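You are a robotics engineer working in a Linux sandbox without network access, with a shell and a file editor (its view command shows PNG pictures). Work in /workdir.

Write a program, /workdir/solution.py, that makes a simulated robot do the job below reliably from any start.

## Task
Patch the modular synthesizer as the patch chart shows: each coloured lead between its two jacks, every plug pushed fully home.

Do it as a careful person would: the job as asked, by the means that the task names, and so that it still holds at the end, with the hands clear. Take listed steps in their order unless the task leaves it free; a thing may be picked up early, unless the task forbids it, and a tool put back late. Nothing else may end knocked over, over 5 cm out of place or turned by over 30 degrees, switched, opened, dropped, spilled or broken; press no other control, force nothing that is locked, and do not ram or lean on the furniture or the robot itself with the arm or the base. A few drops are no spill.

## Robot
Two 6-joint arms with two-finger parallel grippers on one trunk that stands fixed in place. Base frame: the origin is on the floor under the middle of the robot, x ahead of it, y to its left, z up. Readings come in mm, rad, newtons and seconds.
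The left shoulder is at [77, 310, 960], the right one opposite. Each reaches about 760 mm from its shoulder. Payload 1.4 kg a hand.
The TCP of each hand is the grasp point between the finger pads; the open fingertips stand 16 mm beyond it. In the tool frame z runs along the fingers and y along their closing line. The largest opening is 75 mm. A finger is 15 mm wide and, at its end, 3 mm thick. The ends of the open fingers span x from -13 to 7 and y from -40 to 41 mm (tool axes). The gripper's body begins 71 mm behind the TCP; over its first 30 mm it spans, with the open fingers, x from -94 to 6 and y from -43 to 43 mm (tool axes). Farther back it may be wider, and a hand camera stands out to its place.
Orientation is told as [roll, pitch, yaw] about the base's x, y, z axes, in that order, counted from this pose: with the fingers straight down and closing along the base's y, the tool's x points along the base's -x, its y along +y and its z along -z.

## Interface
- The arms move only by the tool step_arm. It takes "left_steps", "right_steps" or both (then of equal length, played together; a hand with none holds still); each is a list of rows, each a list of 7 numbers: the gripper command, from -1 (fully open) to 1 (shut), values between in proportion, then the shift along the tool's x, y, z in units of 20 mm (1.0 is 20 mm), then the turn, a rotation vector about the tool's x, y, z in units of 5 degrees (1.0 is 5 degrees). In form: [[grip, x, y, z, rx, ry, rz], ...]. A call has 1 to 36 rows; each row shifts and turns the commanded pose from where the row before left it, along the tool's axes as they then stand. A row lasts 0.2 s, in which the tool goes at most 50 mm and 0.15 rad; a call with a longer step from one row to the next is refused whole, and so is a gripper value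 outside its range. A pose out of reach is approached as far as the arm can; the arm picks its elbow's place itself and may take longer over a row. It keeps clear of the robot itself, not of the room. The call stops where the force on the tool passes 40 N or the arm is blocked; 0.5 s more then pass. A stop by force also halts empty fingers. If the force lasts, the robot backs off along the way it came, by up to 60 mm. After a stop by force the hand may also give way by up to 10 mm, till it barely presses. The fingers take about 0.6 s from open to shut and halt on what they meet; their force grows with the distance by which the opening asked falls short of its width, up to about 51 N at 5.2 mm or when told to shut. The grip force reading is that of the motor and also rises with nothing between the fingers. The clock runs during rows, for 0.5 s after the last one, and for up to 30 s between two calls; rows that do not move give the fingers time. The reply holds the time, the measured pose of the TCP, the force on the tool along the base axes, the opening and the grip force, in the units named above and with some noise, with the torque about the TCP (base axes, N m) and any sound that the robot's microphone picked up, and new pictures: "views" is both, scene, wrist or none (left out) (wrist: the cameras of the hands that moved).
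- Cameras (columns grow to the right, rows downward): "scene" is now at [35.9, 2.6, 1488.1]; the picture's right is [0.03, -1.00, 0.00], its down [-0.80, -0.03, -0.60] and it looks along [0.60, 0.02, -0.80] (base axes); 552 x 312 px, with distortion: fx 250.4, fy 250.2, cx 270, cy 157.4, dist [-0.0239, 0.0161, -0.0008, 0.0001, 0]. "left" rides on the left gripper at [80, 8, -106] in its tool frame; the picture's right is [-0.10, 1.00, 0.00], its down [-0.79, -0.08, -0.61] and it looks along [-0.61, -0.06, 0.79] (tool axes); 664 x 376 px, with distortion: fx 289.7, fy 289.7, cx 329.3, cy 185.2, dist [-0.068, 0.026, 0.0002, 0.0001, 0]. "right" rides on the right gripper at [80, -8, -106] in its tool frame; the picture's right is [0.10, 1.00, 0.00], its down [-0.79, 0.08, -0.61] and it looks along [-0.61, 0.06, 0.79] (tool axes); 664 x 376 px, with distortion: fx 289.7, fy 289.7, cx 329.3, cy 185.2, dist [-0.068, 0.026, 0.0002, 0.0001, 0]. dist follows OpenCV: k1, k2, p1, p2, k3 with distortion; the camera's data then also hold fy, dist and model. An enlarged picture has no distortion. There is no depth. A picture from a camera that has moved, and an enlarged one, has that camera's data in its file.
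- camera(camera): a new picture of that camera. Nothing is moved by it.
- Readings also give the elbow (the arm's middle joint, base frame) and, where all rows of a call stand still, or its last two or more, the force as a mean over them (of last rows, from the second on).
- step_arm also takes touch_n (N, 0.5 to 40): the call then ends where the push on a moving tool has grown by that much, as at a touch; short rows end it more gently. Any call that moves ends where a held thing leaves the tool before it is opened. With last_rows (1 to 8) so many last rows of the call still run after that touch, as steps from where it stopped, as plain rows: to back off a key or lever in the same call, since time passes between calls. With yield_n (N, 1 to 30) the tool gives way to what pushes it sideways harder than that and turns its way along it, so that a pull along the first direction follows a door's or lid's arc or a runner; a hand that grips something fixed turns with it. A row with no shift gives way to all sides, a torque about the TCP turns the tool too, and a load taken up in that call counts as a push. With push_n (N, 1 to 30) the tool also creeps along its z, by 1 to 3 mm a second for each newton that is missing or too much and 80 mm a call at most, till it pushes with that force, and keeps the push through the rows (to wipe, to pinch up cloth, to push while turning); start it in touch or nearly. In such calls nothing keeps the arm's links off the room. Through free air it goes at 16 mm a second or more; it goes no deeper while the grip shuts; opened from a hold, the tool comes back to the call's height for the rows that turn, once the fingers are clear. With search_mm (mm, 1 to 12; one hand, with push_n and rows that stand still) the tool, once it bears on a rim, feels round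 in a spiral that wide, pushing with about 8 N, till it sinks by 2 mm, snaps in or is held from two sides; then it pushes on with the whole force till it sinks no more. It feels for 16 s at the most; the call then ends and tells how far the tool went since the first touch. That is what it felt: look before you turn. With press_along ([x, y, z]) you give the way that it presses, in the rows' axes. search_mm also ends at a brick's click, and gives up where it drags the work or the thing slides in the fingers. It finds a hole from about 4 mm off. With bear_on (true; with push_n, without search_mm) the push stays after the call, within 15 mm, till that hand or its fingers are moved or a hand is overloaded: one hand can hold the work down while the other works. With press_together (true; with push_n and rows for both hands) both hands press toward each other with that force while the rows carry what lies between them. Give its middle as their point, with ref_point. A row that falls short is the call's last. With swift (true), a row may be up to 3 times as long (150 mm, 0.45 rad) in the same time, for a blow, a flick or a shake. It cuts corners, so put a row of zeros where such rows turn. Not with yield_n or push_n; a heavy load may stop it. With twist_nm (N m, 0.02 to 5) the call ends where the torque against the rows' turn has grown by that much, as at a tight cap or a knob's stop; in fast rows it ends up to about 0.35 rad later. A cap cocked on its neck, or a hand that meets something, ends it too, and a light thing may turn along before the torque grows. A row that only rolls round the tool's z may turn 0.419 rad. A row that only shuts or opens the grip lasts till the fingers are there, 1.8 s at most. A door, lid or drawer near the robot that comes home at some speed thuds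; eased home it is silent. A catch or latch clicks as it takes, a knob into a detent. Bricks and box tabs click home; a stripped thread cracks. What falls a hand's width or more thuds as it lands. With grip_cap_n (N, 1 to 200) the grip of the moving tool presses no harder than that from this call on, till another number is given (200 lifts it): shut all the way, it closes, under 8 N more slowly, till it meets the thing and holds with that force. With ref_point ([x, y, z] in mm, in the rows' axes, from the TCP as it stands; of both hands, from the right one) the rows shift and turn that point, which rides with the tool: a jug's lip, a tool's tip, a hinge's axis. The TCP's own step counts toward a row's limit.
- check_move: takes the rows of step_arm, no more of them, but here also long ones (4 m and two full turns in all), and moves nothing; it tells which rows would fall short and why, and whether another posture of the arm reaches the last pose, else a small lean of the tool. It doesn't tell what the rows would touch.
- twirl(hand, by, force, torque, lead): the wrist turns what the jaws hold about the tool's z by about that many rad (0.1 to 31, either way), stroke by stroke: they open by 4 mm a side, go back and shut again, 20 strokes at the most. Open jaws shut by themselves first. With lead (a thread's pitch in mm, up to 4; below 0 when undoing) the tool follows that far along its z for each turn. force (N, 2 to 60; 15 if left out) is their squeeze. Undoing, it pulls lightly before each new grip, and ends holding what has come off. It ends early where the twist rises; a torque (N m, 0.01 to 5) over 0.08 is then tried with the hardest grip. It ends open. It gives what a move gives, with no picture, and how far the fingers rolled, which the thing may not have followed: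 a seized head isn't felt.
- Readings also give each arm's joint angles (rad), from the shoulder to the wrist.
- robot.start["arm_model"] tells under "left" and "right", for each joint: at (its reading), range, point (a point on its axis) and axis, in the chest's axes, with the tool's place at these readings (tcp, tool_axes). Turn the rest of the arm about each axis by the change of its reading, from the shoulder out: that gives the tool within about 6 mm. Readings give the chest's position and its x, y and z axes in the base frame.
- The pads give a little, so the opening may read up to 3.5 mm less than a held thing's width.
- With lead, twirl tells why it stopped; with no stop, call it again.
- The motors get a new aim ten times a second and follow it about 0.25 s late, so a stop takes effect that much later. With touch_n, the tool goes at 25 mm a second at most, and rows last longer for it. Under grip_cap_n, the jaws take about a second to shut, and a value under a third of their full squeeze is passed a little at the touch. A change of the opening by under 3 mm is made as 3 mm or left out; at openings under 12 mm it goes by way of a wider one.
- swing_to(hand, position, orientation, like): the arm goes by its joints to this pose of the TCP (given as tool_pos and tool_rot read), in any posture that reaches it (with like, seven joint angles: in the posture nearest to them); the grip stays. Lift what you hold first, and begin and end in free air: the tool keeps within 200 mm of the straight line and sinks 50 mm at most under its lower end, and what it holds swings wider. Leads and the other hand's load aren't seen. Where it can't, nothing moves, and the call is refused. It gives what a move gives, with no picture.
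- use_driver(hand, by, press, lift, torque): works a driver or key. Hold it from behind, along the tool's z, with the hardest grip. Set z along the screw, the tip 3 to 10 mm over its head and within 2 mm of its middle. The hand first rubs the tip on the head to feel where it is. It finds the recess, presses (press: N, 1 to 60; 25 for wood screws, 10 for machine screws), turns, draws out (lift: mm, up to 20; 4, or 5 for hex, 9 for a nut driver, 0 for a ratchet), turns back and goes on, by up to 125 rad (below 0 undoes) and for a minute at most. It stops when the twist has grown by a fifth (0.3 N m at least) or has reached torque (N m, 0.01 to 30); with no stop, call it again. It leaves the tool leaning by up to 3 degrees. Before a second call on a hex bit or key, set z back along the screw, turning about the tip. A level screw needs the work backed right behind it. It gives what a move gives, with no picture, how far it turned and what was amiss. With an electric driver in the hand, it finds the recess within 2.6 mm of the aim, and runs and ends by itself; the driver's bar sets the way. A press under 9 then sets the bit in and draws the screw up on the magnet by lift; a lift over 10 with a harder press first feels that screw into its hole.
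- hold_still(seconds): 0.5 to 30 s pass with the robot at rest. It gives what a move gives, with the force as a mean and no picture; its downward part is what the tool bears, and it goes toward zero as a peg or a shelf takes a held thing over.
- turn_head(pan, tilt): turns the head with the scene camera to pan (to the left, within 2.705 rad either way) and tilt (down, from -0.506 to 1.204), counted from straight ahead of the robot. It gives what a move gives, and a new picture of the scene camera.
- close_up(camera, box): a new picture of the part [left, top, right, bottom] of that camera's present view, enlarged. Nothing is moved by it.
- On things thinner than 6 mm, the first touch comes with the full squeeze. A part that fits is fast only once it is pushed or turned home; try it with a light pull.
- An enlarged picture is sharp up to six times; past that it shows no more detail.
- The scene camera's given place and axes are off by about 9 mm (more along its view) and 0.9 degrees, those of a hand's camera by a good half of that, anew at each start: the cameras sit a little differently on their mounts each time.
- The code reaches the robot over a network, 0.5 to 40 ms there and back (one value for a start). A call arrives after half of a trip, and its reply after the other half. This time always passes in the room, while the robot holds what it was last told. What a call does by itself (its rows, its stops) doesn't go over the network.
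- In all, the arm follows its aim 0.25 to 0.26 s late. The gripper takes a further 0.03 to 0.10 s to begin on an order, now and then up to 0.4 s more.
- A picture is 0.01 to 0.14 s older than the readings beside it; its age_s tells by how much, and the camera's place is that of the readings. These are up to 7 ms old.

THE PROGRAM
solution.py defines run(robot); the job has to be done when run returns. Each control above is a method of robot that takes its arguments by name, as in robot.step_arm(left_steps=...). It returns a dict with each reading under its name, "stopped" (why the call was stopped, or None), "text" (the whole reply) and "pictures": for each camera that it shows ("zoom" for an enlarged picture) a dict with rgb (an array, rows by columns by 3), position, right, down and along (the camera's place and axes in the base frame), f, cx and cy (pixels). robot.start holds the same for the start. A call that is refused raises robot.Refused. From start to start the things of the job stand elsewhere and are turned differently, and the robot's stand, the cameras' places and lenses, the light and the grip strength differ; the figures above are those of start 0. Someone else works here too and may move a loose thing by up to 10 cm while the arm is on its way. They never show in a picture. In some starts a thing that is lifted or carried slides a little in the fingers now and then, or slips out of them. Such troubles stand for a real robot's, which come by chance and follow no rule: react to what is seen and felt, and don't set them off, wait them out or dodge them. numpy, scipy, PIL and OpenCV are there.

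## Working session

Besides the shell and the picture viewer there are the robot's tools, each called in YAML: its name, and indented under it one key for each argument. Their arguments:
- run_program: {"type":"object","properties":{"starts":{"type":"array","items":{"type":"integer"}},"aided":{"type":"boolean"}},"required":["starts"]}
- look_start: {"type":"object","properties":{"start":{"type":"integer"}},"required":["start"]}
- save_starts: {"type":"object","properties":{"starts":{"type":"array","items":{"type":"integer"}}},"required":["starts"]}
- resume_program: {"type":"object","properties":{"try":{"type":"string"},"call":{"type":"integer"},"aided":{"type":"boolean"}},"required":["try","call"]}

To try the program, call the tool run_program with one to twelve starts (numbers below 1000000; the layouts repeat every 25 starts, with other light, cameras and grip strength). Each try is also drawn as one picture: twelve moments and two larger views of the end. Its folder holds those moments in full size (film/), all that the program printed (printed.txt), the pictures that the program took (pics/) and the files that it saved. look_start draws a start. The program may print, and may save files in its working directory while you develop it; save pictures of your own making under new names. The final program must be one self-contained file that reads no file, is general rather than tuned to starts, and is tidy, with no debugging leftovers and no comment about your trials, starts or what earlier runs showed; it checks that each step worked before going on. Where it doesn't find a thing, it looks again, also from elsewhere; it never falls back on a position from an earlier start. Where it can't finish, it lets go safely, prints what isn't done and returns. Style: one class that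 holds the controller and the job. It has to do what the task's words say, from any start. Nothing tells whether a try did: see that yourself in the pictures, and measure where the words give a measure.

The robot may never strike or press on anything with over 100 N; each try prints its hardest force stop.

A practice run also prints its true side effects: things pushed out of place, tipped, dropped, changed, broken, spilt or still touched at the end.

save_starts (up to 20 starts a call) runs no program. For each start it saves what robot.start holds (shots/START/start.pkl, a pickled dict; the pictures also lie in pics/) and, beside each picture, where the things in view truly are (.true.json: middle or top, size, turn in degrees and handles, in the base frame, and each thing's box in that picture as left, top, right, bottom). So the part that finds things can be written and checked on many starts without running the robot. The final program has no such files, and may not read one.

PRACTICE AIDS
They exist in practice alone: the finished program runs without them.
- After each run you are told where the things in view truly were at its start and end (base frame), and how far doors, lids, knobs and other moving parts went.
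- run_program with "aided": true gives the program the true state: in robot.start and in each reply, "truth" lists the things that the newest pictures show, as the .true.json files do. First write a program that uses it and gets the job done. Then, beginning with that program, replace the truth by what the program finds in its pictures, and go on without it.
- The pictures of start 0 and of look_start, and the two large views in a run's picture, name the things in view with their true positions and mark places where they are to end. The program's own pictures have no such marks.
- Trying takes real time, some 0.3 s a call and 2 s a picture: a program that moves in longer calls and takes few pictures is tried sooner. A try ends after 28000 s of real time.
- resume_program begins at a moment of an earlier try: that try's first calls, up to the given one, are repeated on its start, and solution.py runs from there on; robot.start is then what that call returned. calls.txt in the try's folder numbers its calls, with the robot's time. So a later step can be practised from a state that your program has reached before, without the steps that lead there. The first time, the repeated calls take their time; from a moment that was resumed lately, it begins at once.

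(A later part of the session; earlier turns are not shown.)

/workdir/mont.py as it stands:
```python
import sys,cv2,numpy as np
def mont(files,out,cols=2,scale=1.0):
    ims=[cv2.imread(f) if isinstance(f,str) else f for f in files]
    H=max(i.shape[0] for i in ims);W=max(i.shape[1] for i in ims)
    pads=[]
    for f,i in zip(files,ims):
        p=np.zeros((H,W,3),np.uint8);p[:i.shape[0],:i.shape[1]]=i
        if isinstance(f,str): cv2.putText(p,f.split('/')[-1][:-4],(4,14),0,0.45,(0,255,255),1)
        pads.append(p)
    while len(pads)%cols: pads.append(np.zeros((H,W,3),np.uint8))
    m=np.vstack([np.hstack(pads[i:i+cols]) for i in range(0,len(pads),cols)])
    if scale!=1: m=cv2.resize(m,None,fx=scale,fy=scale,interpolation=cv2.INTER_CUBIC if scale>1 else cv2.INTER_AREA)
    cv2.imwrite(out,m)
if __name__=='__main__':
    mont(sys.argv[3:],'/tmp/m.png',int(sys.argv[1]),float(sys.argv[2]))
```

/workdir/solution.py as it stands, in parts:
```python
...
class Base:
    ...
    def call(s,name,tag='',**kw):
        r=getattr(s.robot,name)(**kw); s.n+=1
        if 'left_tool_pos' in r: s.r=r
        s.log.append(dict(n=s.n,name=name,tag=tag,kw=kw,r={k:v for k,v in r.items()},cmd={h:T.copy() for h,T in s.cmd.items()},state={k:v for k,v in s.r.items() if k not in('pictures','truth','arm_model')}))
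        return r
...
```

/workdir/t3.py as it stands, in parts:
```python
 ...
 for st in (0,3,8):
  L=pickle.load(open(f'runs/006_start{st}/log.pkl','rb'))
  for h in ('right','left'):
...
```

```bash
cd /workdir; cat > core.py <<'EOF'
import cv2
import numpy as np
from scipy.optimize import least_squares
from scipy.spatial.transform import Rotation

SIDE = {'left': 1, 'right': -1}
FINGERS_DOWN = np.diag([-1.0, 1.0, -1.0])
TIP = np.array([1.5, 0.0, 16.0])
MAX_STRETCH = 510.0

PITCH, JACK_Z, CASE_H, CASE_D = 33.0, 30.0, 68.0, 84.0
LIGHT = np.array([1, 1, 0, 0, 0, 1, 1, 0, 0, 0], bool)
JACK_Y = (4.5 - np.arange(10)) * PITCH


def turn(vector):
    return cv2.Rodrigues(np.array(vector, float))[0]


def turn_of(R):
    return Rotation.from_matrix(R).as_rotvec()


def pose(R=np.eye(3), p=(0, 0, 0)):
    T = np.eye(4)
    T[:3, :3], T[:3, 3] = R, p
    return T


def inv(T):
    return pose(T[:3, :3].T, -T[:3, :3].T @ T[:3, 3])


def apply(T, points):
    return np.asarray(points, float) @ T[:3, :3].T + T[:3, 3]


def nudge(T, x):
    return T @ pose(turn(x[:3]), x[3:6])


def shifted(T, by):
    return pose(T[:3, :3], T[:3, 3] + by)


def attitude(heading, tilt, roll=0.0):
    """Tool axes: fingers leaning from the vertical toward a heading, then rolled (degrees)."""
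    heading, tilt, roll = np.radians([heading, tilt, roll])
    return turn([0, 0, heading]) @ turn([0, -tilt, 0]) @ FINGERS_DOWN @ turn([0, 0, roll])


def tip_pose(R, point):
    return pose(R, point - R @ TIP)


def link_frames(q, side):
    steps = [((0, 0, 0), (0, 0, -side), q[0]), ((20, 0, 0), (0, 1, 0), q[1]),
             ((0, 0, 264), (0, 1, 0), q[2] - np.pi / 2), ((245, 0, 60), (0, 1, 0), q[3]),
             ((74, 0, 0), (0, 0, side), q[4] - np.pi / 2), ((0, 0, 0), (-side, 0, 0), q[5])]
    T, frames, axes = np.eye(4), [], []
    for offset, axis, angle in steps:
        T = T @ pose(turn(np.multiply(axis, angle)), offset)
        frames.append(T)
        axes.append(T[:3, :3] @ axis)
    return frames, axes


def forward(q, side):
    return link_frames(q, side)[0][5] @ pose([[0, 0, 1], [0, 1, 0], [-1, 0, 0]], (166.3, 0, -44.4))


def gravity_torques(q, side):
    frames, axes = link_frames(q, side)
    masses = [(1, 1.5, (0, 0, 132)), (2, 1.0, (122, 0, 30)), (3, 0.8, (60, 0, 20)), (5, 0.9, (76, 0, 0))]
    torque = np.zeros(6)
    for link, mass, centre in masses:
        centre = apply(frames[link], centre)
        for j in range(link + 1):
            arm = centre - frames[j][:3, 3]
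            torque[j] += mass * 9.81e-3 * (axes[j][1] * arm[0] - axes[j][0] * arm[1])
    return torque


def inverse(T, side):
    """Joint angles and shoulder-to-wrist distance for one or many tool poses in the arm's frame."""
    R = T[..., :3, :3]
    w = T[..., :3, 3] + R @ np.array([-44.4, 0, -166.3])
    a = np.arctan2(w[..., 1], w[..., 0])
    c, s, z = np.cos(a), np.sin(a), R[..., 2]
    pitch = np.arctan2(-z[..., 2], z[..., 0] * c + z[..., 1] * s)
    r = np.hypot(w[..., 0], w[..., 1]) - 20 - 74 * np.cos(pitch)
    h = w[..., 2] + 74 * np.sin(pitch)
    stretch, upper, fore = np.hypot(r, h), 264, np.hypot(245, 60)
    bend = np.arccos(np.clip((np.minimum(stretch, 514) ** 2 - upper ** 2 - fore ** 2) / (2 * upper * fore), -1, 1))
    q1 = np.arctan2(r, h) - np.arctan2(fore * np.sin(bend), upper + fore * np.cos(bend))
    q2 = bend + np.arctan2(60, 245)
    q4 = np.pi / 2 + side * np.arcsin(np.clip(z[..., 1] * c - z[..., 0] * s, -1, 1))
    x0 = -np.stack([c * np.sin(pitch), s * np.sin(pitch), np.cos(pitch)], -1)
    q5 = -side * np.arctan2((np.cross(x0, R[..., 0]) * z).sum(-1), (x0 * R[..., 0]).sum(-1))
    return np.stack([-side * a, q1, q2, pitch + np.pi / 2 - q1 - q2, q4, q5], -1), stretch


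def camera_pose(picture):
    axes = np.array([picture['right'], picture['down'], picture['along']]).T
    return pose(Rotation.from_matrix(axes).as_matrix(), picture['position'])


def project(picture, P):
    """Pixels of points given in the camera's frame."""
    P = np.asarray(P, float)
    z = np.maximum(P[..., 2], 1e-3)
    x, y = P[..., 0] / z, P[..., 1] / z
    if 'dist' in picture:
        k1, k2, p1, p2, k3 = picture['dist']
        r2 = np.minimum(x * x + y * y, 4.0)
        g = 1 + r2 * (k1 + r2 * (k2 + r2 * k3))
        x, y = x * g + 2 * p1 * x * y + p2 * (r2 + 2 * x * x), y * g + p1 * (r2 + 2 * y * y) + 2 * p2 * x * y
    return np.stack([x * picture['f'] + picture['cx'], y * picture.get('fy', picture['f']) + picture['cy']], -1)


def sample(image, uv, fill=np.nan):
    uv = np.clip(uv, -1e4, 1e4).astype(np.float32)
    out = cv2.remap(image, uv.reshape(-1, uv.shape[-2], 2), None, cv2.INTER_LINEAR,
                    borderMode=cv2.BORDER_CONSTANT, borderValue=(fill,) * 4)
    return out.reshape(uv.shape[:-1] + image.shape[2:])


def brightness(picture):
    if 'grey' not in picture:
        picture['grey'] = cv2.GaussianBlur(np.log(picture['rgb'].astype(np.float32).mean(2) + 20), (0, 0), 0.8)
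    return picture['grey']


def synth_edges():
    """Rows of point, tangent, way to the brighter side, and whether that side is known."""
    rows = []
    for i in np.flatnonzero(LIGHT[:-1] != LIGHT[1:]):
        y, bright = JACK_Y[i] - PITCH / 2, 1 if LIGHT[i] else -1
        rows += [(0, y, z, 0, 0, 1, 0, bright, 0, 1) for z in np.arange(4, 66, 3)]
        rows += [(x, y, CASE_H, 1, 0, 0, 0, bright, 0, 1) for x in np.arange(4, 82, 4)]
    for y, light in zip(JACK_Y, LIGHT):
        for a in np.linspace(0, 2 * np.pi, 8 if light else 16, endpoint=False):
            c, s = np.cos(a), np.sin(a)
            if light:
                rows.append((-0.6, y + 2.2 * c, JACK_Z + 2.2 * s, 0, -s, c, 0, c, s, 1))
            else:
                rows.append((0, y + 7.75 * c, JACK_Z + 7.75 * s, 0, -s, c, 0, -c, -s, 1))
        for d in (-11, 0, 11):
            rows.append((0, y + d, CASE_H, 0, 1, 0, 0, 0, 1, 0))
            if light:
                rows.append((CASE_D, y + d, CASE_H, 0, 1, 0, -1, 0, 0, 0))
    return np.array(rows, float)


SYNTH_EDGES = synth_edges()


def find_edges(picture, image, T, edges, reach, least):
    """Look across each model edge for the nearest strong step in the image."""
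    uv, ahead, aside = (project(picture, apply(T, edges[:, :3] + 0.2 * d)) for d in (0, edges[:, 3:6], edges[:, 6:9]))
    normal = (ahead - uv)[:, ::-1] * [1, -1]
    normal /= np.linalg.norm(normal, axis=1)[:, None] + 1e-9
    normal *= np.where((normal * (aside - uv)).sum(1) < 0, -1, 1)[:, None]
    k = np.arange(-np.ceil(reach) - 1, np.ceil(reach) + 1.1, 0.5)
    line = uv[:, None] + k[:, None] * normal[:, None]
    profile = sum(sample(image, line + d * normal[:, None, ::-1] * [1, -1]) for d in (-1, 0, 1)) / 3
    slope, k = np.nan_to_num(profile[:, 4:] - profile[:, :-4]), k[3:-3]
    slope = np.where(edges[:, 9:] > 0, slope, np.abs(slope))
    before, here, after = slope[:, :-2], slope[:, 1:-1], slope[:, 2:]
    peaks = np.where((here >= before) & (here > after), here, 0)
    best = np.arange(len(edges)), (peaks * np.exp(-0.5 * (k / reach) ** 2)).argmax(1)
    offset = k[best[1]] + 0.25 * (before - after)[best] / np.minimum((before - 2 * here + after)[best], -1e-6)
    return peaks[best] > least, normal, uv + offset[:, None] * normal


def track_synth(picture, T, reaches=(5, 3, 2, 1.2, 1)):
    """Refine the synth's pose in the camera; also gives how many edge points agree, and their share."""
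    start, eye, edges = T, inv(T)[:3, 3], SYNTH_EDGES
    if eye[2] < CASE_H + 12:
        edges = edges[edges[:, 0] < 1]
    if eye[0] > -15:
        edges = edges[edges[:, 2] >= CASE_H]
    uv = project(picture, apply(T, edges[:, :3]))
    edges = edges[((uv > 2) & (uv < np.array(picture['rgb'].shape[1::-1]) - 3)).all(1)]
    if len(edges) < 30:
        return T, 0, 0.0
    scale = picture['f'] / np.median(apply(T, edges[:, :3])[:, 2])
    for reach in reaches:
        seen, normal, found = find_edges(picture, brightness(picture), T, edges, max(reach * scale, 2), 0.05)

        def misfit(x):
            return ((project(picture, apply(nudge(T, x), edges[seen, :3])) - found[seen]) * normal[seen]).sum(1)

        def cost(x):
            D = inv(start) @ nudge(T, x)
            return np.r_[misfit(x) / max(0.3, 0.25 * reach * scale), turn_of(D[:3, :3]) / 0.03, D[:3, 3] / 10]

        x = least_squares(cost, np.zeros(6), loss='cauchy', x_scale=[0.005] * 3 + [1] * 3, ftol=1e-5).x
        agree = int((np.abs(misfit(x)) < max(0.7, 0.3 * scale)).sum())
        T = nudge(T, x)
    return T, agree, agree / len(edges)


def detail(image, size):
    return image - 0.7 * cv2.GaussianBlur(image, (0, 0), size)


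def search_panel(picture, T, span=70):
    """Slide the front panel's pattern over the picture to get the synth's rough pose in the camera."""
    def grid(margin):
        y, z = np.meshgrid(164 + margin - np.arange(0, 330 + 2 * margin, 2),
                           CASE_H - 1 + margin - np.arange(0, CASE_H + 2 * margin, 2))
        return np.stack([0 * y, y, z], -1)

    _, y, z = np.moveaxis(grid(0), -1, 0)
    module = ((165 - y) // PITCH).astype(int)
    radius = np.hypot(y - JACK_Y[module], z - JACK_Z)
    pattern = np.select([radius < 2.4, radius < 7.75, LIGHT[module], z > 43], [0, 1, 0.85, 0.25], 0)
    pattern = detail(cv2.GaussianBlur(pattern.astype(np.float32), (0, 0), 0.75), 6)
    image = cv2.GaussianBlur(brightness(picture), (0, 0), picture['f'] / max(T[2, 3], 100))
    points, best = grid(span), (-1, T)
    for roll in np.linspace(-0.15, 0.15, 7):
        for yaw in (-0.1, 0, 0.1):
            for depth in (-36, -24, -12, 0, 12, 24, 36):
                U = nudge(T, [roll, 0, yaw, depth, 0, 0])
                flat = sample(image, project(picture, apply(U, points)), float(image.mean()))
                _, score, _, (a, b) = cv2.minMaxLoc(cv2.matchTemplate(detail(flat, 6), pattern, cv2.TM_CCOEFF_NORMED))
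                if score > best[0]:
                    best = score, nudge(U, [0, 0, 0, 0, span - 2 * a, span - 2 * b])
    return best[1]


def search_top(picture, camera):
    """Places in the room, best first, where the picture shows the pattern of the synth's top."""
    y, x = np.meshgrid(163.5 - np.arange(0, 330, 3), CASE_D - 1.5 - np.arange(0, CASE_D, 3))
    module = ((165 - y) // PITCH).astype(int)
    knob = np.hypot(y - JACK_Y[module], x - 65) < 8
    pattern = cv2.GaussianBlur(np.where(knob, 1 - LIGHT[module], LIGHT[module]).astype(np.float32), (0, 0), 1)
    y, x = np.meshgrid(598.5 - np.arange(0, 1200, 3), 758.5 - np.arange(0, 510, 3))
    image, found = brightness(picture), []
    for height in (710, 750, 790):
        for yaw in np.radians(np.arange(-30, 31, 3)):
            U = pose(turn([0, 0, yaw]), (0, 0, height))
            points = apply(inv(camera) @ U, np.stack([x, y, 0 * x + CASE_H], -1))
            flat = sample(image, project(picture, points), float(image.mean()))
            _, score, _, (a, b) = cv2.minMaxLoc(cv2.matchTemplate(flat, pattern, cv2.TM_CCOEFF_NORMED))
            found.append((score, U @ pose(p=(760 - 3 * b - CASE_D, 600 - 3 * a - 165, 0))))
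    return [T for _, T in sorted(found, key=lambda item: -item[0])]


def level(T):
    return pose(turn([0, 0, np.arctan2(-T[0, 1], T[1, 1])]), T[:3, 3])


class Patcher:
    ERROR_SIZES = np.r_[[0.03] * 3, [0.05] * 3, [0.002] * 3, [0.008] * 3, [12.0] * 3, [0.007] * 3, [1.0] * 3]

    def __init__(self, robot):
        self.robot = robot
        self.state = robot.start
        chest = pose(np.array(self.state['chest axes']).T, self.state['chest position'])
        self.base, self.limits, self.mount, self.views = {}, {}, {}, dict(self.state['pictures'])
        for hand in SIDE:
            model = self.state['arm_model'][hand]
            self.base[hand] = chest @ pose(p=(*model['point'][0][:2], model['point'][1][2]))
            self.limits[hand] = np.delete(model['range'], 2, 0).T + [[0.04], [-0.04]]
            self.mount[hand] = inv(self.reading(hand)) @ camera_pose(self.views[hand])
        self.command = {hand: self.reading(hand) for hand in SIDE}
        self.grip = {hand: -1.0 for hand in SIDE}
        self.errors = {hand: np.zeros(len(self.ERROR_SIZES)) for hand in SIDE}
        self.sightings = {hand: [] for hand in SIDE}
        self.synth = self.head = None

    # ---- arm model

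    def reading(self, hand):
        R = Rotation.from_euler('xyz', self.state[hand + '_tool_rot']).as_matrix()
        return pose(R @ FINGERS_DOWN, self.state[hand + '_tool_pos'])

    def joints(self, hand):
        return inverse(inv(self.base[hand]) @ self.reading(hand), SIDE[hand])[0]

    def modelled_tool(self, hand, q, torque, errors):
        return shifted(self.base[hand] @ forward(q + errors[:6] + errors[6:12] * torque, SIDE[hand]), errors[12:15])

    def true_pose(self, hand, T=None):
        q = inverse(inv(self.base[hand]) @ (self.reading(hand) if T is None else T), SIDE[hand])[0]
        return self.modelled_tool(hand, q, gravity_torques(q, SIDE[hand]), self.errors[hand])

    def camera_in_tool(self, hand, errors=None):
        return nudge(self.mount[hand], (self.errors[hand] if errors is None else errors)[15:])

    def calibrate(self, hand, camera):
        """Fit the arm's joint offsets and sag to all camera poses that were measured against the synth."""
        q = self.joints(hand)
        self.sightings[hand].append((q, gravity_torques(q, SIDE[hand]), camera))

        def cost(u):
            errors, terms = u * self.ERROR_SIZES, [u]
            mount = inv(self.camera_in_tool(hand, errors))
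            for q, torque, seen in self.sightings[hand]:
                D = inv(self.modelled_tool(hand, q, torque, errors)) @ seen @ mount
                terms += [D[:3, 3] / 0.8, cv2.Rodrigues(D[:3, :3])[0].ravel() / 0.005]
            return np.concatenate(terms)

        fit = least_squares(cost, self.errors[hand] / self.ERROR_SIZES, max_nfev=4)
        self.errors[hand] = fit.x * self.ERROR_SIZES

    def solve(self, hand, T):
        """Joint readings that put the tool truly at the poses T, and whether the arm can take them."""
        errors = self.errors[hand]
        q, stretch = inverse(inv(shifted(self.base[hand], errors[12:15])) @ T, SIDE[hand])
        q = q - errors[:6]
        if q.ndim == 1:
            q = q - errors[6:12] * gravity_torques(q, SIDE[hand])
        low, high = self.limits[hand]
        return q, (stretch < MAX_STRETCH) & ((q > low) & (q < high)).all(-1) & (q[..., 2] > 0.4)

    def command_for(self, hand, T):
        q = np.clip(self.solve(hand, T)[0], *self.limits[hand])
        q[2] = max(q[2], 0.36)
        return self.base[hand] @ forward(q, SIDE[hand])

    # ---- motion

    def call(self, name, **arguments):
        reply = getattr(self.robot, name)(**arguments)
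        if 'left_tool_pos' in reply:
            self.state = reply
        return reply

    def aim(self, hand):
        return self.true_pose(hand, self.command[hand])

    def move(self, hand, *targets, step=25.0, rest=0, **options):
        """Go in straight lines through true poses; tells whether the whole way was made."""
        here, command, rows = self.aim(hand), self.command[hand], []
        for target in targets:
            swing, shift = turn_of(here[:3, :3].T @ target[:3, :3]), target[:3, 3] - here[:3, 3]
            count = max(1, int(np.ceil(max(np.linalg.norm(shift) / step, np.linalg.norm(swing) / 0.11))))
            for part in np.arange(1, count + 1) / count:
                following = self.command_for(hand, shifted(nudge(here, np.r_[swing * part, 0, 0, 0]), shift * part))
                rows += self.rows_between(hand, command, following)
                command = following
            here = target
        rows += [[self.grip[hand]] + [0.0] * 6] * rest
        return self.play(hand, rows, command, **options)

    def rows_between(self, hand, A, B):
        swing, shift = turn_of(A[:3, :3].T @ B[:3, :3]), B[:3, 3] - A[:3, 3]
        count = 1 + int(max(np.linalg.norm(shift) / 45, np.linalg.norm(swing) / 0.14))
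        return [[self.grip[hand], *map(float, (A[:3, :3] @ turn(swing * i / count)).T @ shift / count / 20),
                 *map(float, swing / count / np.radians(5))] for i in range(count)]

    def play(self, hand, rows, end, **options):
        for first in range(0, len(rows), 36):
            reply = self.call('step_arm', **{hand + '_steps': rows[first:first + 36]}, **options)
            if reply['stopped'] or 'out of reach' in reply['text']:
                self.command[hand] = self.reading(hand)
                return False
        self.command[hand] = end
        return True

    def jaws(self, hand, width, **options):
        self.grip[hand] = float(np.clip(1 - width / 37.5, -1, 1))
        self.play(hand, [[self.grip[hand]] + [0.0] * 6], self.command[hand], **options)
        return self.state[hand + '_gripper_width']

    def park(self, hand):
        self.move(hand, pose(attitude(0, 10), (280, 430 * SIDE[hand], 960)), step=35)

    # ---- seeing

    def snap(self, camera):
        self.views[camera] = self.call('camera', camera=camera)['pictures'][camera]
        return self.views[camera]

    def zoom(self, camera, points, margin=0):
        """An enlarged picture of points given in the camera's frame."""
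        view = self.views[camera]
        size = np.array(view['rgb'].shape[1::-1], float)
        uv = np.clip(project(view, points), 0, size)
        half = np.maximum((np.ptp(uv, axis=0) / 2 + margin) / size, 1 / 12).max().clip(0, 0.5) * size
        middle = np.clip((uv.min(0) + uv.max(0)) / 2, half, size - half)
        box = [float(value) for value in (*(middle - half), *(middle + half))]
        return self.call('close_up', camera=camera, box=box)['pictures']['zoom']

    def find_synth(self):
        corners = [(x, y, z) for x in (0, CASE_D) for y in (-200, 200) for z in (0, CASE_H)]
        for pan, tilt in ((0, 0.92), (0.3, 0.95), (-0.3, 0.95), (0, 0.75)):
            view = self.views['scene'] = self.call('turn_head', pan=pan, tilt=tilt)['pictures']['scene']
            camera = camera_pose(view)
            for guess in search_top(view, camera)[:6:2]:
                picture = self.zoom('scene', apply(inv(camera) @ guess, corners))
                T, count, share = track_synth(picture, search_panel(picture, inv(camera) @ guess, 40))
                if count > 170:
                    self.synth = level(camera @ T)
                    self.head = self.synth @ inv(T)
                    return True
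        return False

    def sight_synth(self, hand, search=False):
        """Measure the hand camera's true pose against the synth."""
        picture = self.snap(hand)
        guess = inv(self.true_pose(hand) @ self.camera_in_tool(hand)) @ self.synth
        T, count, share = track_synth(picture, search_panel(picture, guess) if search else guess)
        if count < 100 or share < 0.55:
            return None if search else self.sight_synth(hand, True)
        return self.synth @ inv(T)
EOF
cat > dev.py <<'EOF'

import pickle, time
class Logged:
    def __init__(s,robot): s._r=robot;s.start=robot.start;s.Refused=robot.Refused;s.log=[];s.p=None;s.tag=''
    def __getattr__(s,name):
        def f(**kw):
            r=getattr(s._r,name)(**kw)
            st=r if 'left_tool_pos' in r else s.p.state
            e=dict(n=len(s.log)+1,name=name,kw=kw,tag=s.tag,text=r['text'],stopped=r['stopped'],truth=r.get('truth'),state={k:v for k,v in st.items() if k not in('pictures','truth','arm_model')})
            if r.get('pictures'):
                e['pictures']={c:{**{k:v for k,v in p.items() if k not in('rgb',)},'png':cv2.imencode('.png',p['rgb'])[1]} for c,p in r['pictures'].items()}
            e['vars']=pickle.dumps({k:v for k,v in s.p.__dict__.items() if k not in('robot','state','views') and not callable(v)})
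            s.log.append(e)
            return r
        return f
def show(p,h,tag=''):
    T=inv(p.synth)@p.true_pose(h);C=inv(p.synth)@p.aim(h);s=p.state
    print(len(p.robot.log),tag,h[0],'t',s['time'],'tip',apply(T,TIP).round(1),'lag',(T[:3,3]-C[:3,3]).round(1),'F',s[h+'_ft_force'],'w',s[h+'_gripper_width'],s[h+'_grasp_force'],s['stopped'] or '')
def run(robot):
    np.set_printoptions(suppress=True,linewidth=200,precision=2)
    r=Logged(robot)
    if 'arm_model' in robot.start and robot.start['time']==0: p=Patcher(r)
    else:
        p=Patcher.__new__(Patcher);p.__dict__.update(pickle.loads(RESUME));p.robot=r;p.state=robot.start
        p.views={c:robot.camera(camera=c)['pictures'][c] for c in ('scene','left','right')}
    r.p=p
    try: job(p)
    finally:
        pickle.dump(dict(start=robot.start,log=r.log,vars=pickle.dumps({k:v for k,v in p.__dict__.items() if k not in('robot','state','views') and not callable(v)})),open('log.pkl','wb'))
EOF
cat > an.py <<'EOF'
import pickle,glob,sys,time
exec(open('/workdir/core.py').read())
from mont import mont
np.set_printoptions(suppress=True,linewidth=200,precision=2)
def load(d):
    if not d.startswith('runs'): d=sorted(glob.glob(f'/workdir/runs/*{d}*'))[-1]
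    return pickle.load(open(d+'/log.pkl','rb'))
def pic(e):
    p=dict(list(e['pictures'].values())[0]);p['rgb']=cv2.imdecode(p['png'],1);return p
def ctl(L,e):
    p=Patcher.__new__(Patcher);p.__dict__.update(pickle.loads(e['vars']));p.state=e['state'];p.views=dict(L['start'].get('pictures',{}));return p
def bgr(p,label=None):
    im=p['rgb'][...,::-1].copy()
    if label: cv2.putText(im,str(label),(4,14),0,.5,(0,255,255),1)
    return im
def dots(im,uv,col=(0,255,0),r=1):
    for u in np.reshape(uv,(-1,2)):
        if np.abs(u).max()<1e4: cv2.circle(im,(int(round(u[0])),int(round(u[1]))),r,col,-1)
    return im
def sheet(L,ns=None,cols=3,scale=1,flip=True):
    ims=[]
    for e in L['log']:
        if 'pictures' in e and (ns is None or e['n'] in ns):
            p=pic(e)
            if flip and e['kw'].get('camera') in('left','right'): p['rgb']=p['rgb'][::-1,::-1]
            ims.append(bgr(p,f"{e['n']} {e['tag']}"))
    mont(ims,'/tmp/m.png',cols,scale)
EOF
python3 - <<'EOF'
exec(open('an.py').read())
class R: pass
for s in (0,3,15,23):
    r=R();r.start=pickle.load(open(f'shots/{s}/start.pkl','rb'));p=Patcher(r)
    print([ (p.joints(h)-np.delete(r.start[h+'_joint angles'],2)).round(3) for h in SIDE],(p.true_pose('left')-p.reading('left'))[:3,3])
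    v=r.start['pictures']['scene'];t=time.time();G=search_top(v,camera_pose(v));print([g[:3,3] for g in G[:3]],time.time()-t)
EOF
cat > e4.py <<'EOF'
def job(p):
    for h in SIDE: p.park(h)
    print(p.find_synth(),p.synth[:3,3],np.degrees(turn_of(p.synth[:3,:3])))
    S=p.synth
    p.zoom('scene',apply(inv(p.head)@S,[(x,y,z) for x in (330,450) for y in (-200,200) for z in (0,300)]))
    p.zoom('scene',apply(inv(p.head)@S,[(x,y,0) for x in (-140,310) for y in (-220,220)]))
    for h,sd in SIDE.items():
        p.move(h,pose(attitude(0,0),(300,S[1,3]*.5+sd*90,900)),step=35,rest=1)
        p.zoom(h,apply(inv(p.mount[h]),[(7,-39,16),(7,39,16)]),30)
        p.jaws(h,0)
        p.move(h,pose(attitude(0,25),(370,S[1,3]*.5+sd*60,900)),rest=1)
        C=p.sight_synth(h,True);print(h,C is not None)
        p.park(h)
EOF
cat core.py dev.py e4.py > solution.py
```

```text
[array([ 0.,  0., -0.,  0.,  0.,  0.]), array([-0.,  0., -0.,  0., -0., -0.])] [0. 0. 0.]
[array([448., -18., 750.]), array([449.58, -18.5 , 750.  ]), array([475., -15., 710.])] 0.19773530960083008
[array([-0.,  0., -0.,  0.,  0.,  0.]), array([-0.,  0., -0.,  0., -0., -0.])] [ 0. -0.  0.]
[array([433.,  -6., 750.]), array([436.97,  -7.14, 750.  ]), array([463.94,  -5.73, 710.  ])] 0.19719243049621582
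[array([-0.,  0., -0., -0., -0., -0.]), array([-0.,  0., -0.,  0., -0.,  0.])] [ 0.  0. -0.]
[array([ 73.9, 396. , 710. ]), array([ 78.38, 396.84, 710.  ]), array([ 71.01, 377.01, 750.  ])] 0.20340228080749512
[array([-0.,  0.,  0., -0.,  0., -0.]), array([ 0.,  0., -0.,  0.,  0.,  0.])] [ 0.  0. -0.]
[array([ 407.55, -160.52,  710.  ]), array([ 405.39, -157.84,  710.  ]), array([ 407.15, -164.85,  710.  ])] 0.21015524864196777
```

run_program:
  starts: [1,6,15,21,23,10]

```text
start 1: the program ran to its end; ended at 21 s after 18 calls; force stops 0; side effects: none; picture: runs/007_start1/film.png
truly, at the start (base frame, mm): red patch lead middle [629.0, 34.0, 752.0]; yellow patch lead middle [632.0, 124.0, 752.0]; patch plug middle [719.0, 142.0, 755.0], turned -92.0 degrees; green patch lead middle [622.0, -146.0, 752.0]; patch plug middle [709.0, -127.0, 755.0], turned -92.0 degrees; patch plug middle [707.0, -171.0, 755.0], turned -92.0 degrees; blue patch lead middle [626.0, -57.0, 752.0]; patch plug middle [711.0, -81.0, 755.0], turned -92.0 degrees
truly, at the end (base frame, mm): red patch lead middle [629.0, 34.0, 752.0]; patch plug middle [715.0, 53.0, 755.0], turned -92.0 degrees; patch plug middle [714.0, 9.0, 755.0], turned -92.0 degrees; yellow patch lead middle [632.0, 124.0, 752.0]; patch plug middle [719.0, 142.0, 755.0], turned -92.0 degrees; patch plug middle [717.0, 98.0, 755.0], turned -92.0 degrees; green patch lead middle [622.0, -146.0, 752.0]; patch plug middle [709.0, -127.0, 755.0], turned -92.0 degrees; patch plug middle [707.0, -171.0, 755.0], turned -92.0 degrees; blue patch lead middle [626.0, -57.0, 752.0]; patch plug middle [712.0, -37.0, 755.0], turned -92.0 degrees; patch plug middle [711.0, -81.0, 755.0],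 turned -92.0 degrees
True [472.89   8.23 755.24] [ 0.    0.   -1.59]
left True
right True

start 6: the program ran to its end; ended at 23 s after 18 calls; force stops 0; side effects: none; picture: runs/007_start6/film.png
truly, at the start (base frame, mm): red patch lead middle [625.0, 125.0, 752.0]; patch plug middle [710.0, 147.0, 755.0], turned -90.0 degrees; patch plug middle [710.0, 103.0, 755.0], turned -90.0 degrees; yellow patch lead middle [625.0, 215.0, 752.0]; patch plug middle [710.0, 237.0, 755.0], turned -90.0 degrees; patch plug middle [710.0, 193.0, 755.0], turned -90.0 degrees; green patch lead middle [625.0, -55.0, 752.0]; patch plug middle [710.0, -33.0, 755.0], turned -90.0 degrees; patch plug middle [710.0, -77.0, 755.0], turned -90.0 degrees; blue patch lead middle [625.0, 35.0, 752.0]; patch plug middle [710.0, 57.0, 755.0], turned -90.0 degrees; patch plug middle [710.0, 13.0, 755.0], turned -90.0 degrees; modular synthesizer middle [492.0, 80.0, 791.0], turned -90.0 degrees; synthesizer work board middle [535.0, 80.0, 744.0], turned -90.0 degrees
truly, at the end (base frame, mm): red patch lead middle [625.0, 125.0, 752.0]; patch plug middle [710.0, 147.0, 755.0], turned -90.0 degrees; patch plug middle [710.0, 103.0, 755.0], turned -90.0 degrees; yellow patch lead middle [625.0, 215.0, 752.0]; patch plug middle [710.0, 237.0, 755.0], turned -90.0 degrees; patch plug middle [710.0, 193.0, 755.0], turned -90.0 degrees; green patch lead middle [625.0, -55.0, 752.0]; patch plug middle [710.0, -33.0, 755.0], turned -90.0 degrees; patch plug middle [710.0, -77.0, 755.0], turned -90.0 degrees; blue patch lead middle [625.0, 35.0, 752.0]; patch plug middle [710.0, 57.0, 755.0], turned -90.0 degrees; patch plug middle [710.0, 13.0, 755.0], turned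 -90.0 degrees; modular synthesizer middle [492.0, 80.0, 791.0], turned -90.0 degrees
True [444.94  91.   753.2 ] [ 0.    0.   -0.27]
left True
right True

start 15: the program ran to its end; ended at 23 s after 18 calls; force stops 0; side effects: none; picture: runs/007_start15/film.png
truly, at the start (base frame, mm): red patch lead middle [625.0, 75.0, 752.0]; patch plug middle [710.0, 97.0, 755.0], turned -90.0 degrees; patch plug middle [710.0, 53.0, 755.0], turned -90.0 degrees; yellow patch lead middle [625.0, 165.0, 752.0]; patch plug middle [710.0, 187.0, 755.0], turned -90.0 degrees; patch plug middle [710.0, 143.0, 755.0], turned -90.0 degrees; green patch lead middle [625.0, -105.0, 752.0]; patch plug middle [710.0, -83.0, 755.0], turned -90.0 degrees; patch plug middle [710.0, -127.0, 755.0], turned -90.0 degrees; blue patch lead middle [625.0, -15.0, 752.0]; patch plug middle [710.0, 7.0, 755.0], turned -90.0 degrees; patch plug middle [710.0, -37.0, 755.0], turned -90.0 degrees; modular synthesizer middle [492.0, 30.0, 791.0], turned -90.0 degrees; synthesizer work board middle [535.0, 30.0, 744.0], turned -90.0 degrees
truly, at the end (base frame, mm): red patch lead middle [625.0, 75.0, 752.0]; patch plug middle [710.0, 97.0, 755.0], turned -90.0 degrees; patch plug middle [710.0, 53.0, 755.0], turned -90.0 degrees; yellow patch lead middle [625.0, 165.0, 752.0]; patch plug middle [710.0, 187.0, 755.0], turned -90.0 degrees; patch plug middle [710.0, 143.0, 755.0], turned -90.0 degrees; green patch lead middle [625.0, -105.0, 752.0]; patch plug middle [710.0, -83.0, 755.0], turned -90.0 degrees; patch plug middle [710.0, -127.0, 755.0], turned -90.0 degrees; blue patch lead middle [625.0, -15.0, 752.0]; patch plug middle [710.0, 7.0, 755.0],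 turned -90.0 degrees; patch plug middle [710.0, -37.0, 755.0], turned -90.0 degrees
True [464.9   34.27 742.3 ] [0.   0.   0.27]
left True
right True

start 21: the program ran to its end; ended at 23 s after 18 calls; force stops 0; side effects: none; picture: runs/007_start21/film.png
truly, at the start (base frame, mm): red patch lead middle [625.0, -75.0, 752.0]; patch plug middle [710.0, -53.0, 755.0], turned -90.0 degrees; patch plug middle [710.0, -97.0, 755.0], turned -90.0 degrees; yellow patch lead middle [625.0, 15.0, 752.0]; patch plug middle [710.0, 37.0, 755.0], turned -90.0 degrees; patch plug middle [710.0, -7.0, 755.0], turned -90.0 degrees; green patch lead middle [625.0, -255.0, 752.0]; patch plug middle [710.0, -233.0, 755.0], turned -90.0 degrees; patch plug middle [710.0, -277.0, 755.0], turned -90.0 degrees; blue patch lead middle [625.0, -165.0, 752.0]; patch plug middle [710.0, -143.0, 755.0], turned -90.0 degrees; patch plug middle [710.0, -187.0, 755.0], turned -90.0 degrees; modular synthesizer middle [492.0, -120.0, 791.0], turned -90.0 degrees; synthesizer work board middle [535.0, -120.0, 744.0], turned -90.0 degrees
truly, at the end (base frame, mm): red patch lead middle [625.0, -75.0, 752.0]; patch plug middle [710.0, -53.0, 755.0], turned -90.0 degrees; patch plug middle [710.0, -97.0, 755.0], turned -90.0 degrees; yellow patch lead middle [625.0, 15.0, 752.0]; patch plug middle [710.0, 37.0, 755.0], turned -90.0 degrees; patch plug middle [710.0, -7.0, 755.0], turned -90.0 degrees; green patch lead middle [625.0, -255.0, 752.0]; patch plug middle [710.0, -233.0, 755.0], turned -90.0 degrees; patch plug middle [710.0, -277.0, 755.0], turned -90.0 degrees; blue patch lead middle [625.0, -165.0, 752.0]; patch plug middle [710.0, -143.0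, 755.0], turned -90.0 degrees; patch plug middle [710.0, -187.0, 755.0], turned -90.0 degrees; modular synthesizer middle [492.0, -120.0, 791.0], turned -90.0 degrees
True [ 454.69 -107.75  765.09] [0.   0.   0.81]
left True
right True

start 23: the program ran to its end; ended at 24 s after 18 calls; force stops 0; side effects: none; picture: runs/007_start23/film.png
truly, at the start (base frame, mm): red patch lead middle [625.0, 25.0, 752.0]; patch plug middle [710.0, 47.0, 755.0], turned -90.0 degrees; patch plug middle [710.0, 3.0, 755.0], turned -90.0 degrees; yellow patch lead middle [625.0, 115.0, 752.0]; patch plug middle [710.0, 137.0, 755.0], turned -90.0 degrees; patch plug middle [710.0, 93.0, 755.0], turned -90.0 degrees; green patch lead middle [625.0, -155.0, 752.0]; patch plug middle [710.0, -133.0, 755.0], turned -90.0 degrees; patch plug middle [710.0, -177.0, 755.0], turned -90.0 degrees; blue patch lead middle [625.0, -65.0, 752.0]; patch plug middle [710.0, -43.0, 755.0], turned -90.0 degrees; patch plug middle [710.0, -87.0, 755.0], turned -90.0 degrees; modular synthesizer middle [492.0, -20.0, 791.0], turned -90.0 degrees; synthesizer work board middle [535.0, -20.0, 744.0], turned -90.0 degrees
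truly, at the end (base frame, mm): red patch lead middle [625.0, 25.0, 752.0]; patch plug middle [710.0, 47.0, 755.0], turned -90.0 degrees; patch plug middle [710.0, 3.0, 755.0], turned -90.0 degrees; yellow patch lead middle [625.0, 115.0, 752.0]; patch plug middle [710.0, 137.0, 755.0], turned -90.0 degrees; patch plug middle [710.0, 93.0, 755.0], turned -90.0 degrees; green patch lead middle [625.0, -155.0, 752.0]; patch plug middle [710.0, -133.0, 755.0], turned -90.0 degrees; patch plug middle [710.0, -177.0, 755.0], turned -90.0 degrees; blue patch lead middle [625.0, -65.0, 752.0]; patch plug middle [710.0, -43.0, 755.0], turned -90.0 degrees; patch plug middle [710.0, -87.0, 755.0], turned -90.0 degrees
True [441.95  -8.98 750.28] [0.   0.   0.74]
left True
right True

start 10: the program ran to its end; ended at 22 s after 18 calls; force stops 0; side effects: none; picture: runs/007_start10/film.png
truly, at the start (base frame, mm): red patch lead middle [625.0, 75.0, 752.0]; patch plug middle [710.0, 97.0, 755.0], turned -90.0 degrees; patch plug middle [710.0, 53.0, 755.0], turned -90.0 degrees; yellow patch lead middle [625.0, 165.0, 752.0]; patch plug middle [710.0, 187.0, 755.0], turned -90.0 degrees; patch plug middle [710.0, 143.0, 755.0], turned -90.0 degrees; green patch lead middle [625.0, -105.0, 752.0]; patch plug middle [710.0, -83.0, 755.0], turned -90.0 degrees; patch plug middle [710.0, -127.0, 755.0], turned -90.0 degrees; blue patch lead middle [625.0, -15.0, 752.0]; patch plug middle [710.0, 7.0, 755.0], turned -90.0 degrees; patch plug middle [710.0, -37.0, 755.0], turned -90.0 degrees; modular synthesizer middle [492.0, 30.0, 791.0], turned -90.0 degrees; synthesizer work board middle [535.0, 30.0, 744.0], turned -90.0 degrees
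truly, at the end (base frame, mm): red patch lead middle [625.0, 75.0, 752.0]; patch plug middle [710.0, 97.0, 755.0], turned -90.0 degrees; patch plug middle [710.0, 53.0, 755.0], turned -90.0 degrees; yellow patch lead middle [625.0, 165.0, 752.0]; patch plug middle [710.0, 187.0, 755.0], turned -90.0 degrees; patch plug middle [710.0, 143.0, 755.0], turned -90.0 degrees; green patch lead middle [625.0, -105.0, 752.0]; patch plug middle [710.0, -83.0, 755.0], turned -90.0 degrees; patch plug middle [710.0, -127.0, 755.0], turned -90.0 degrees; blue patch lead middle [625.0, -15.0, 752.0]; patch plug middle [710.0, 7.0, 755.0], turned -90.0 degrees; patch plug middle [710.0, -37.0, 755.0], turned -90.0 degrees
True [437.58  26.72 765.86] [ 0.   0.  -0.2]
left True
right True
```

```bash
cd /workdir; python3 - <<'EOF'
exec(open('an.py').read())
ims=[]
for s in (1,6,15,21,23,10):
    L=load(f'007_start{s}');E=[e for e in L['log'] if e['name']=='close_up']
    ims+=[cv2.resize(bgr(pic(e),f"{s}:{e['n']}"),(552,312)) for e in E[-4:]]
mont(ims,'/tmp/m.png',4,.9)
EOF
```

```text
(no output)
```

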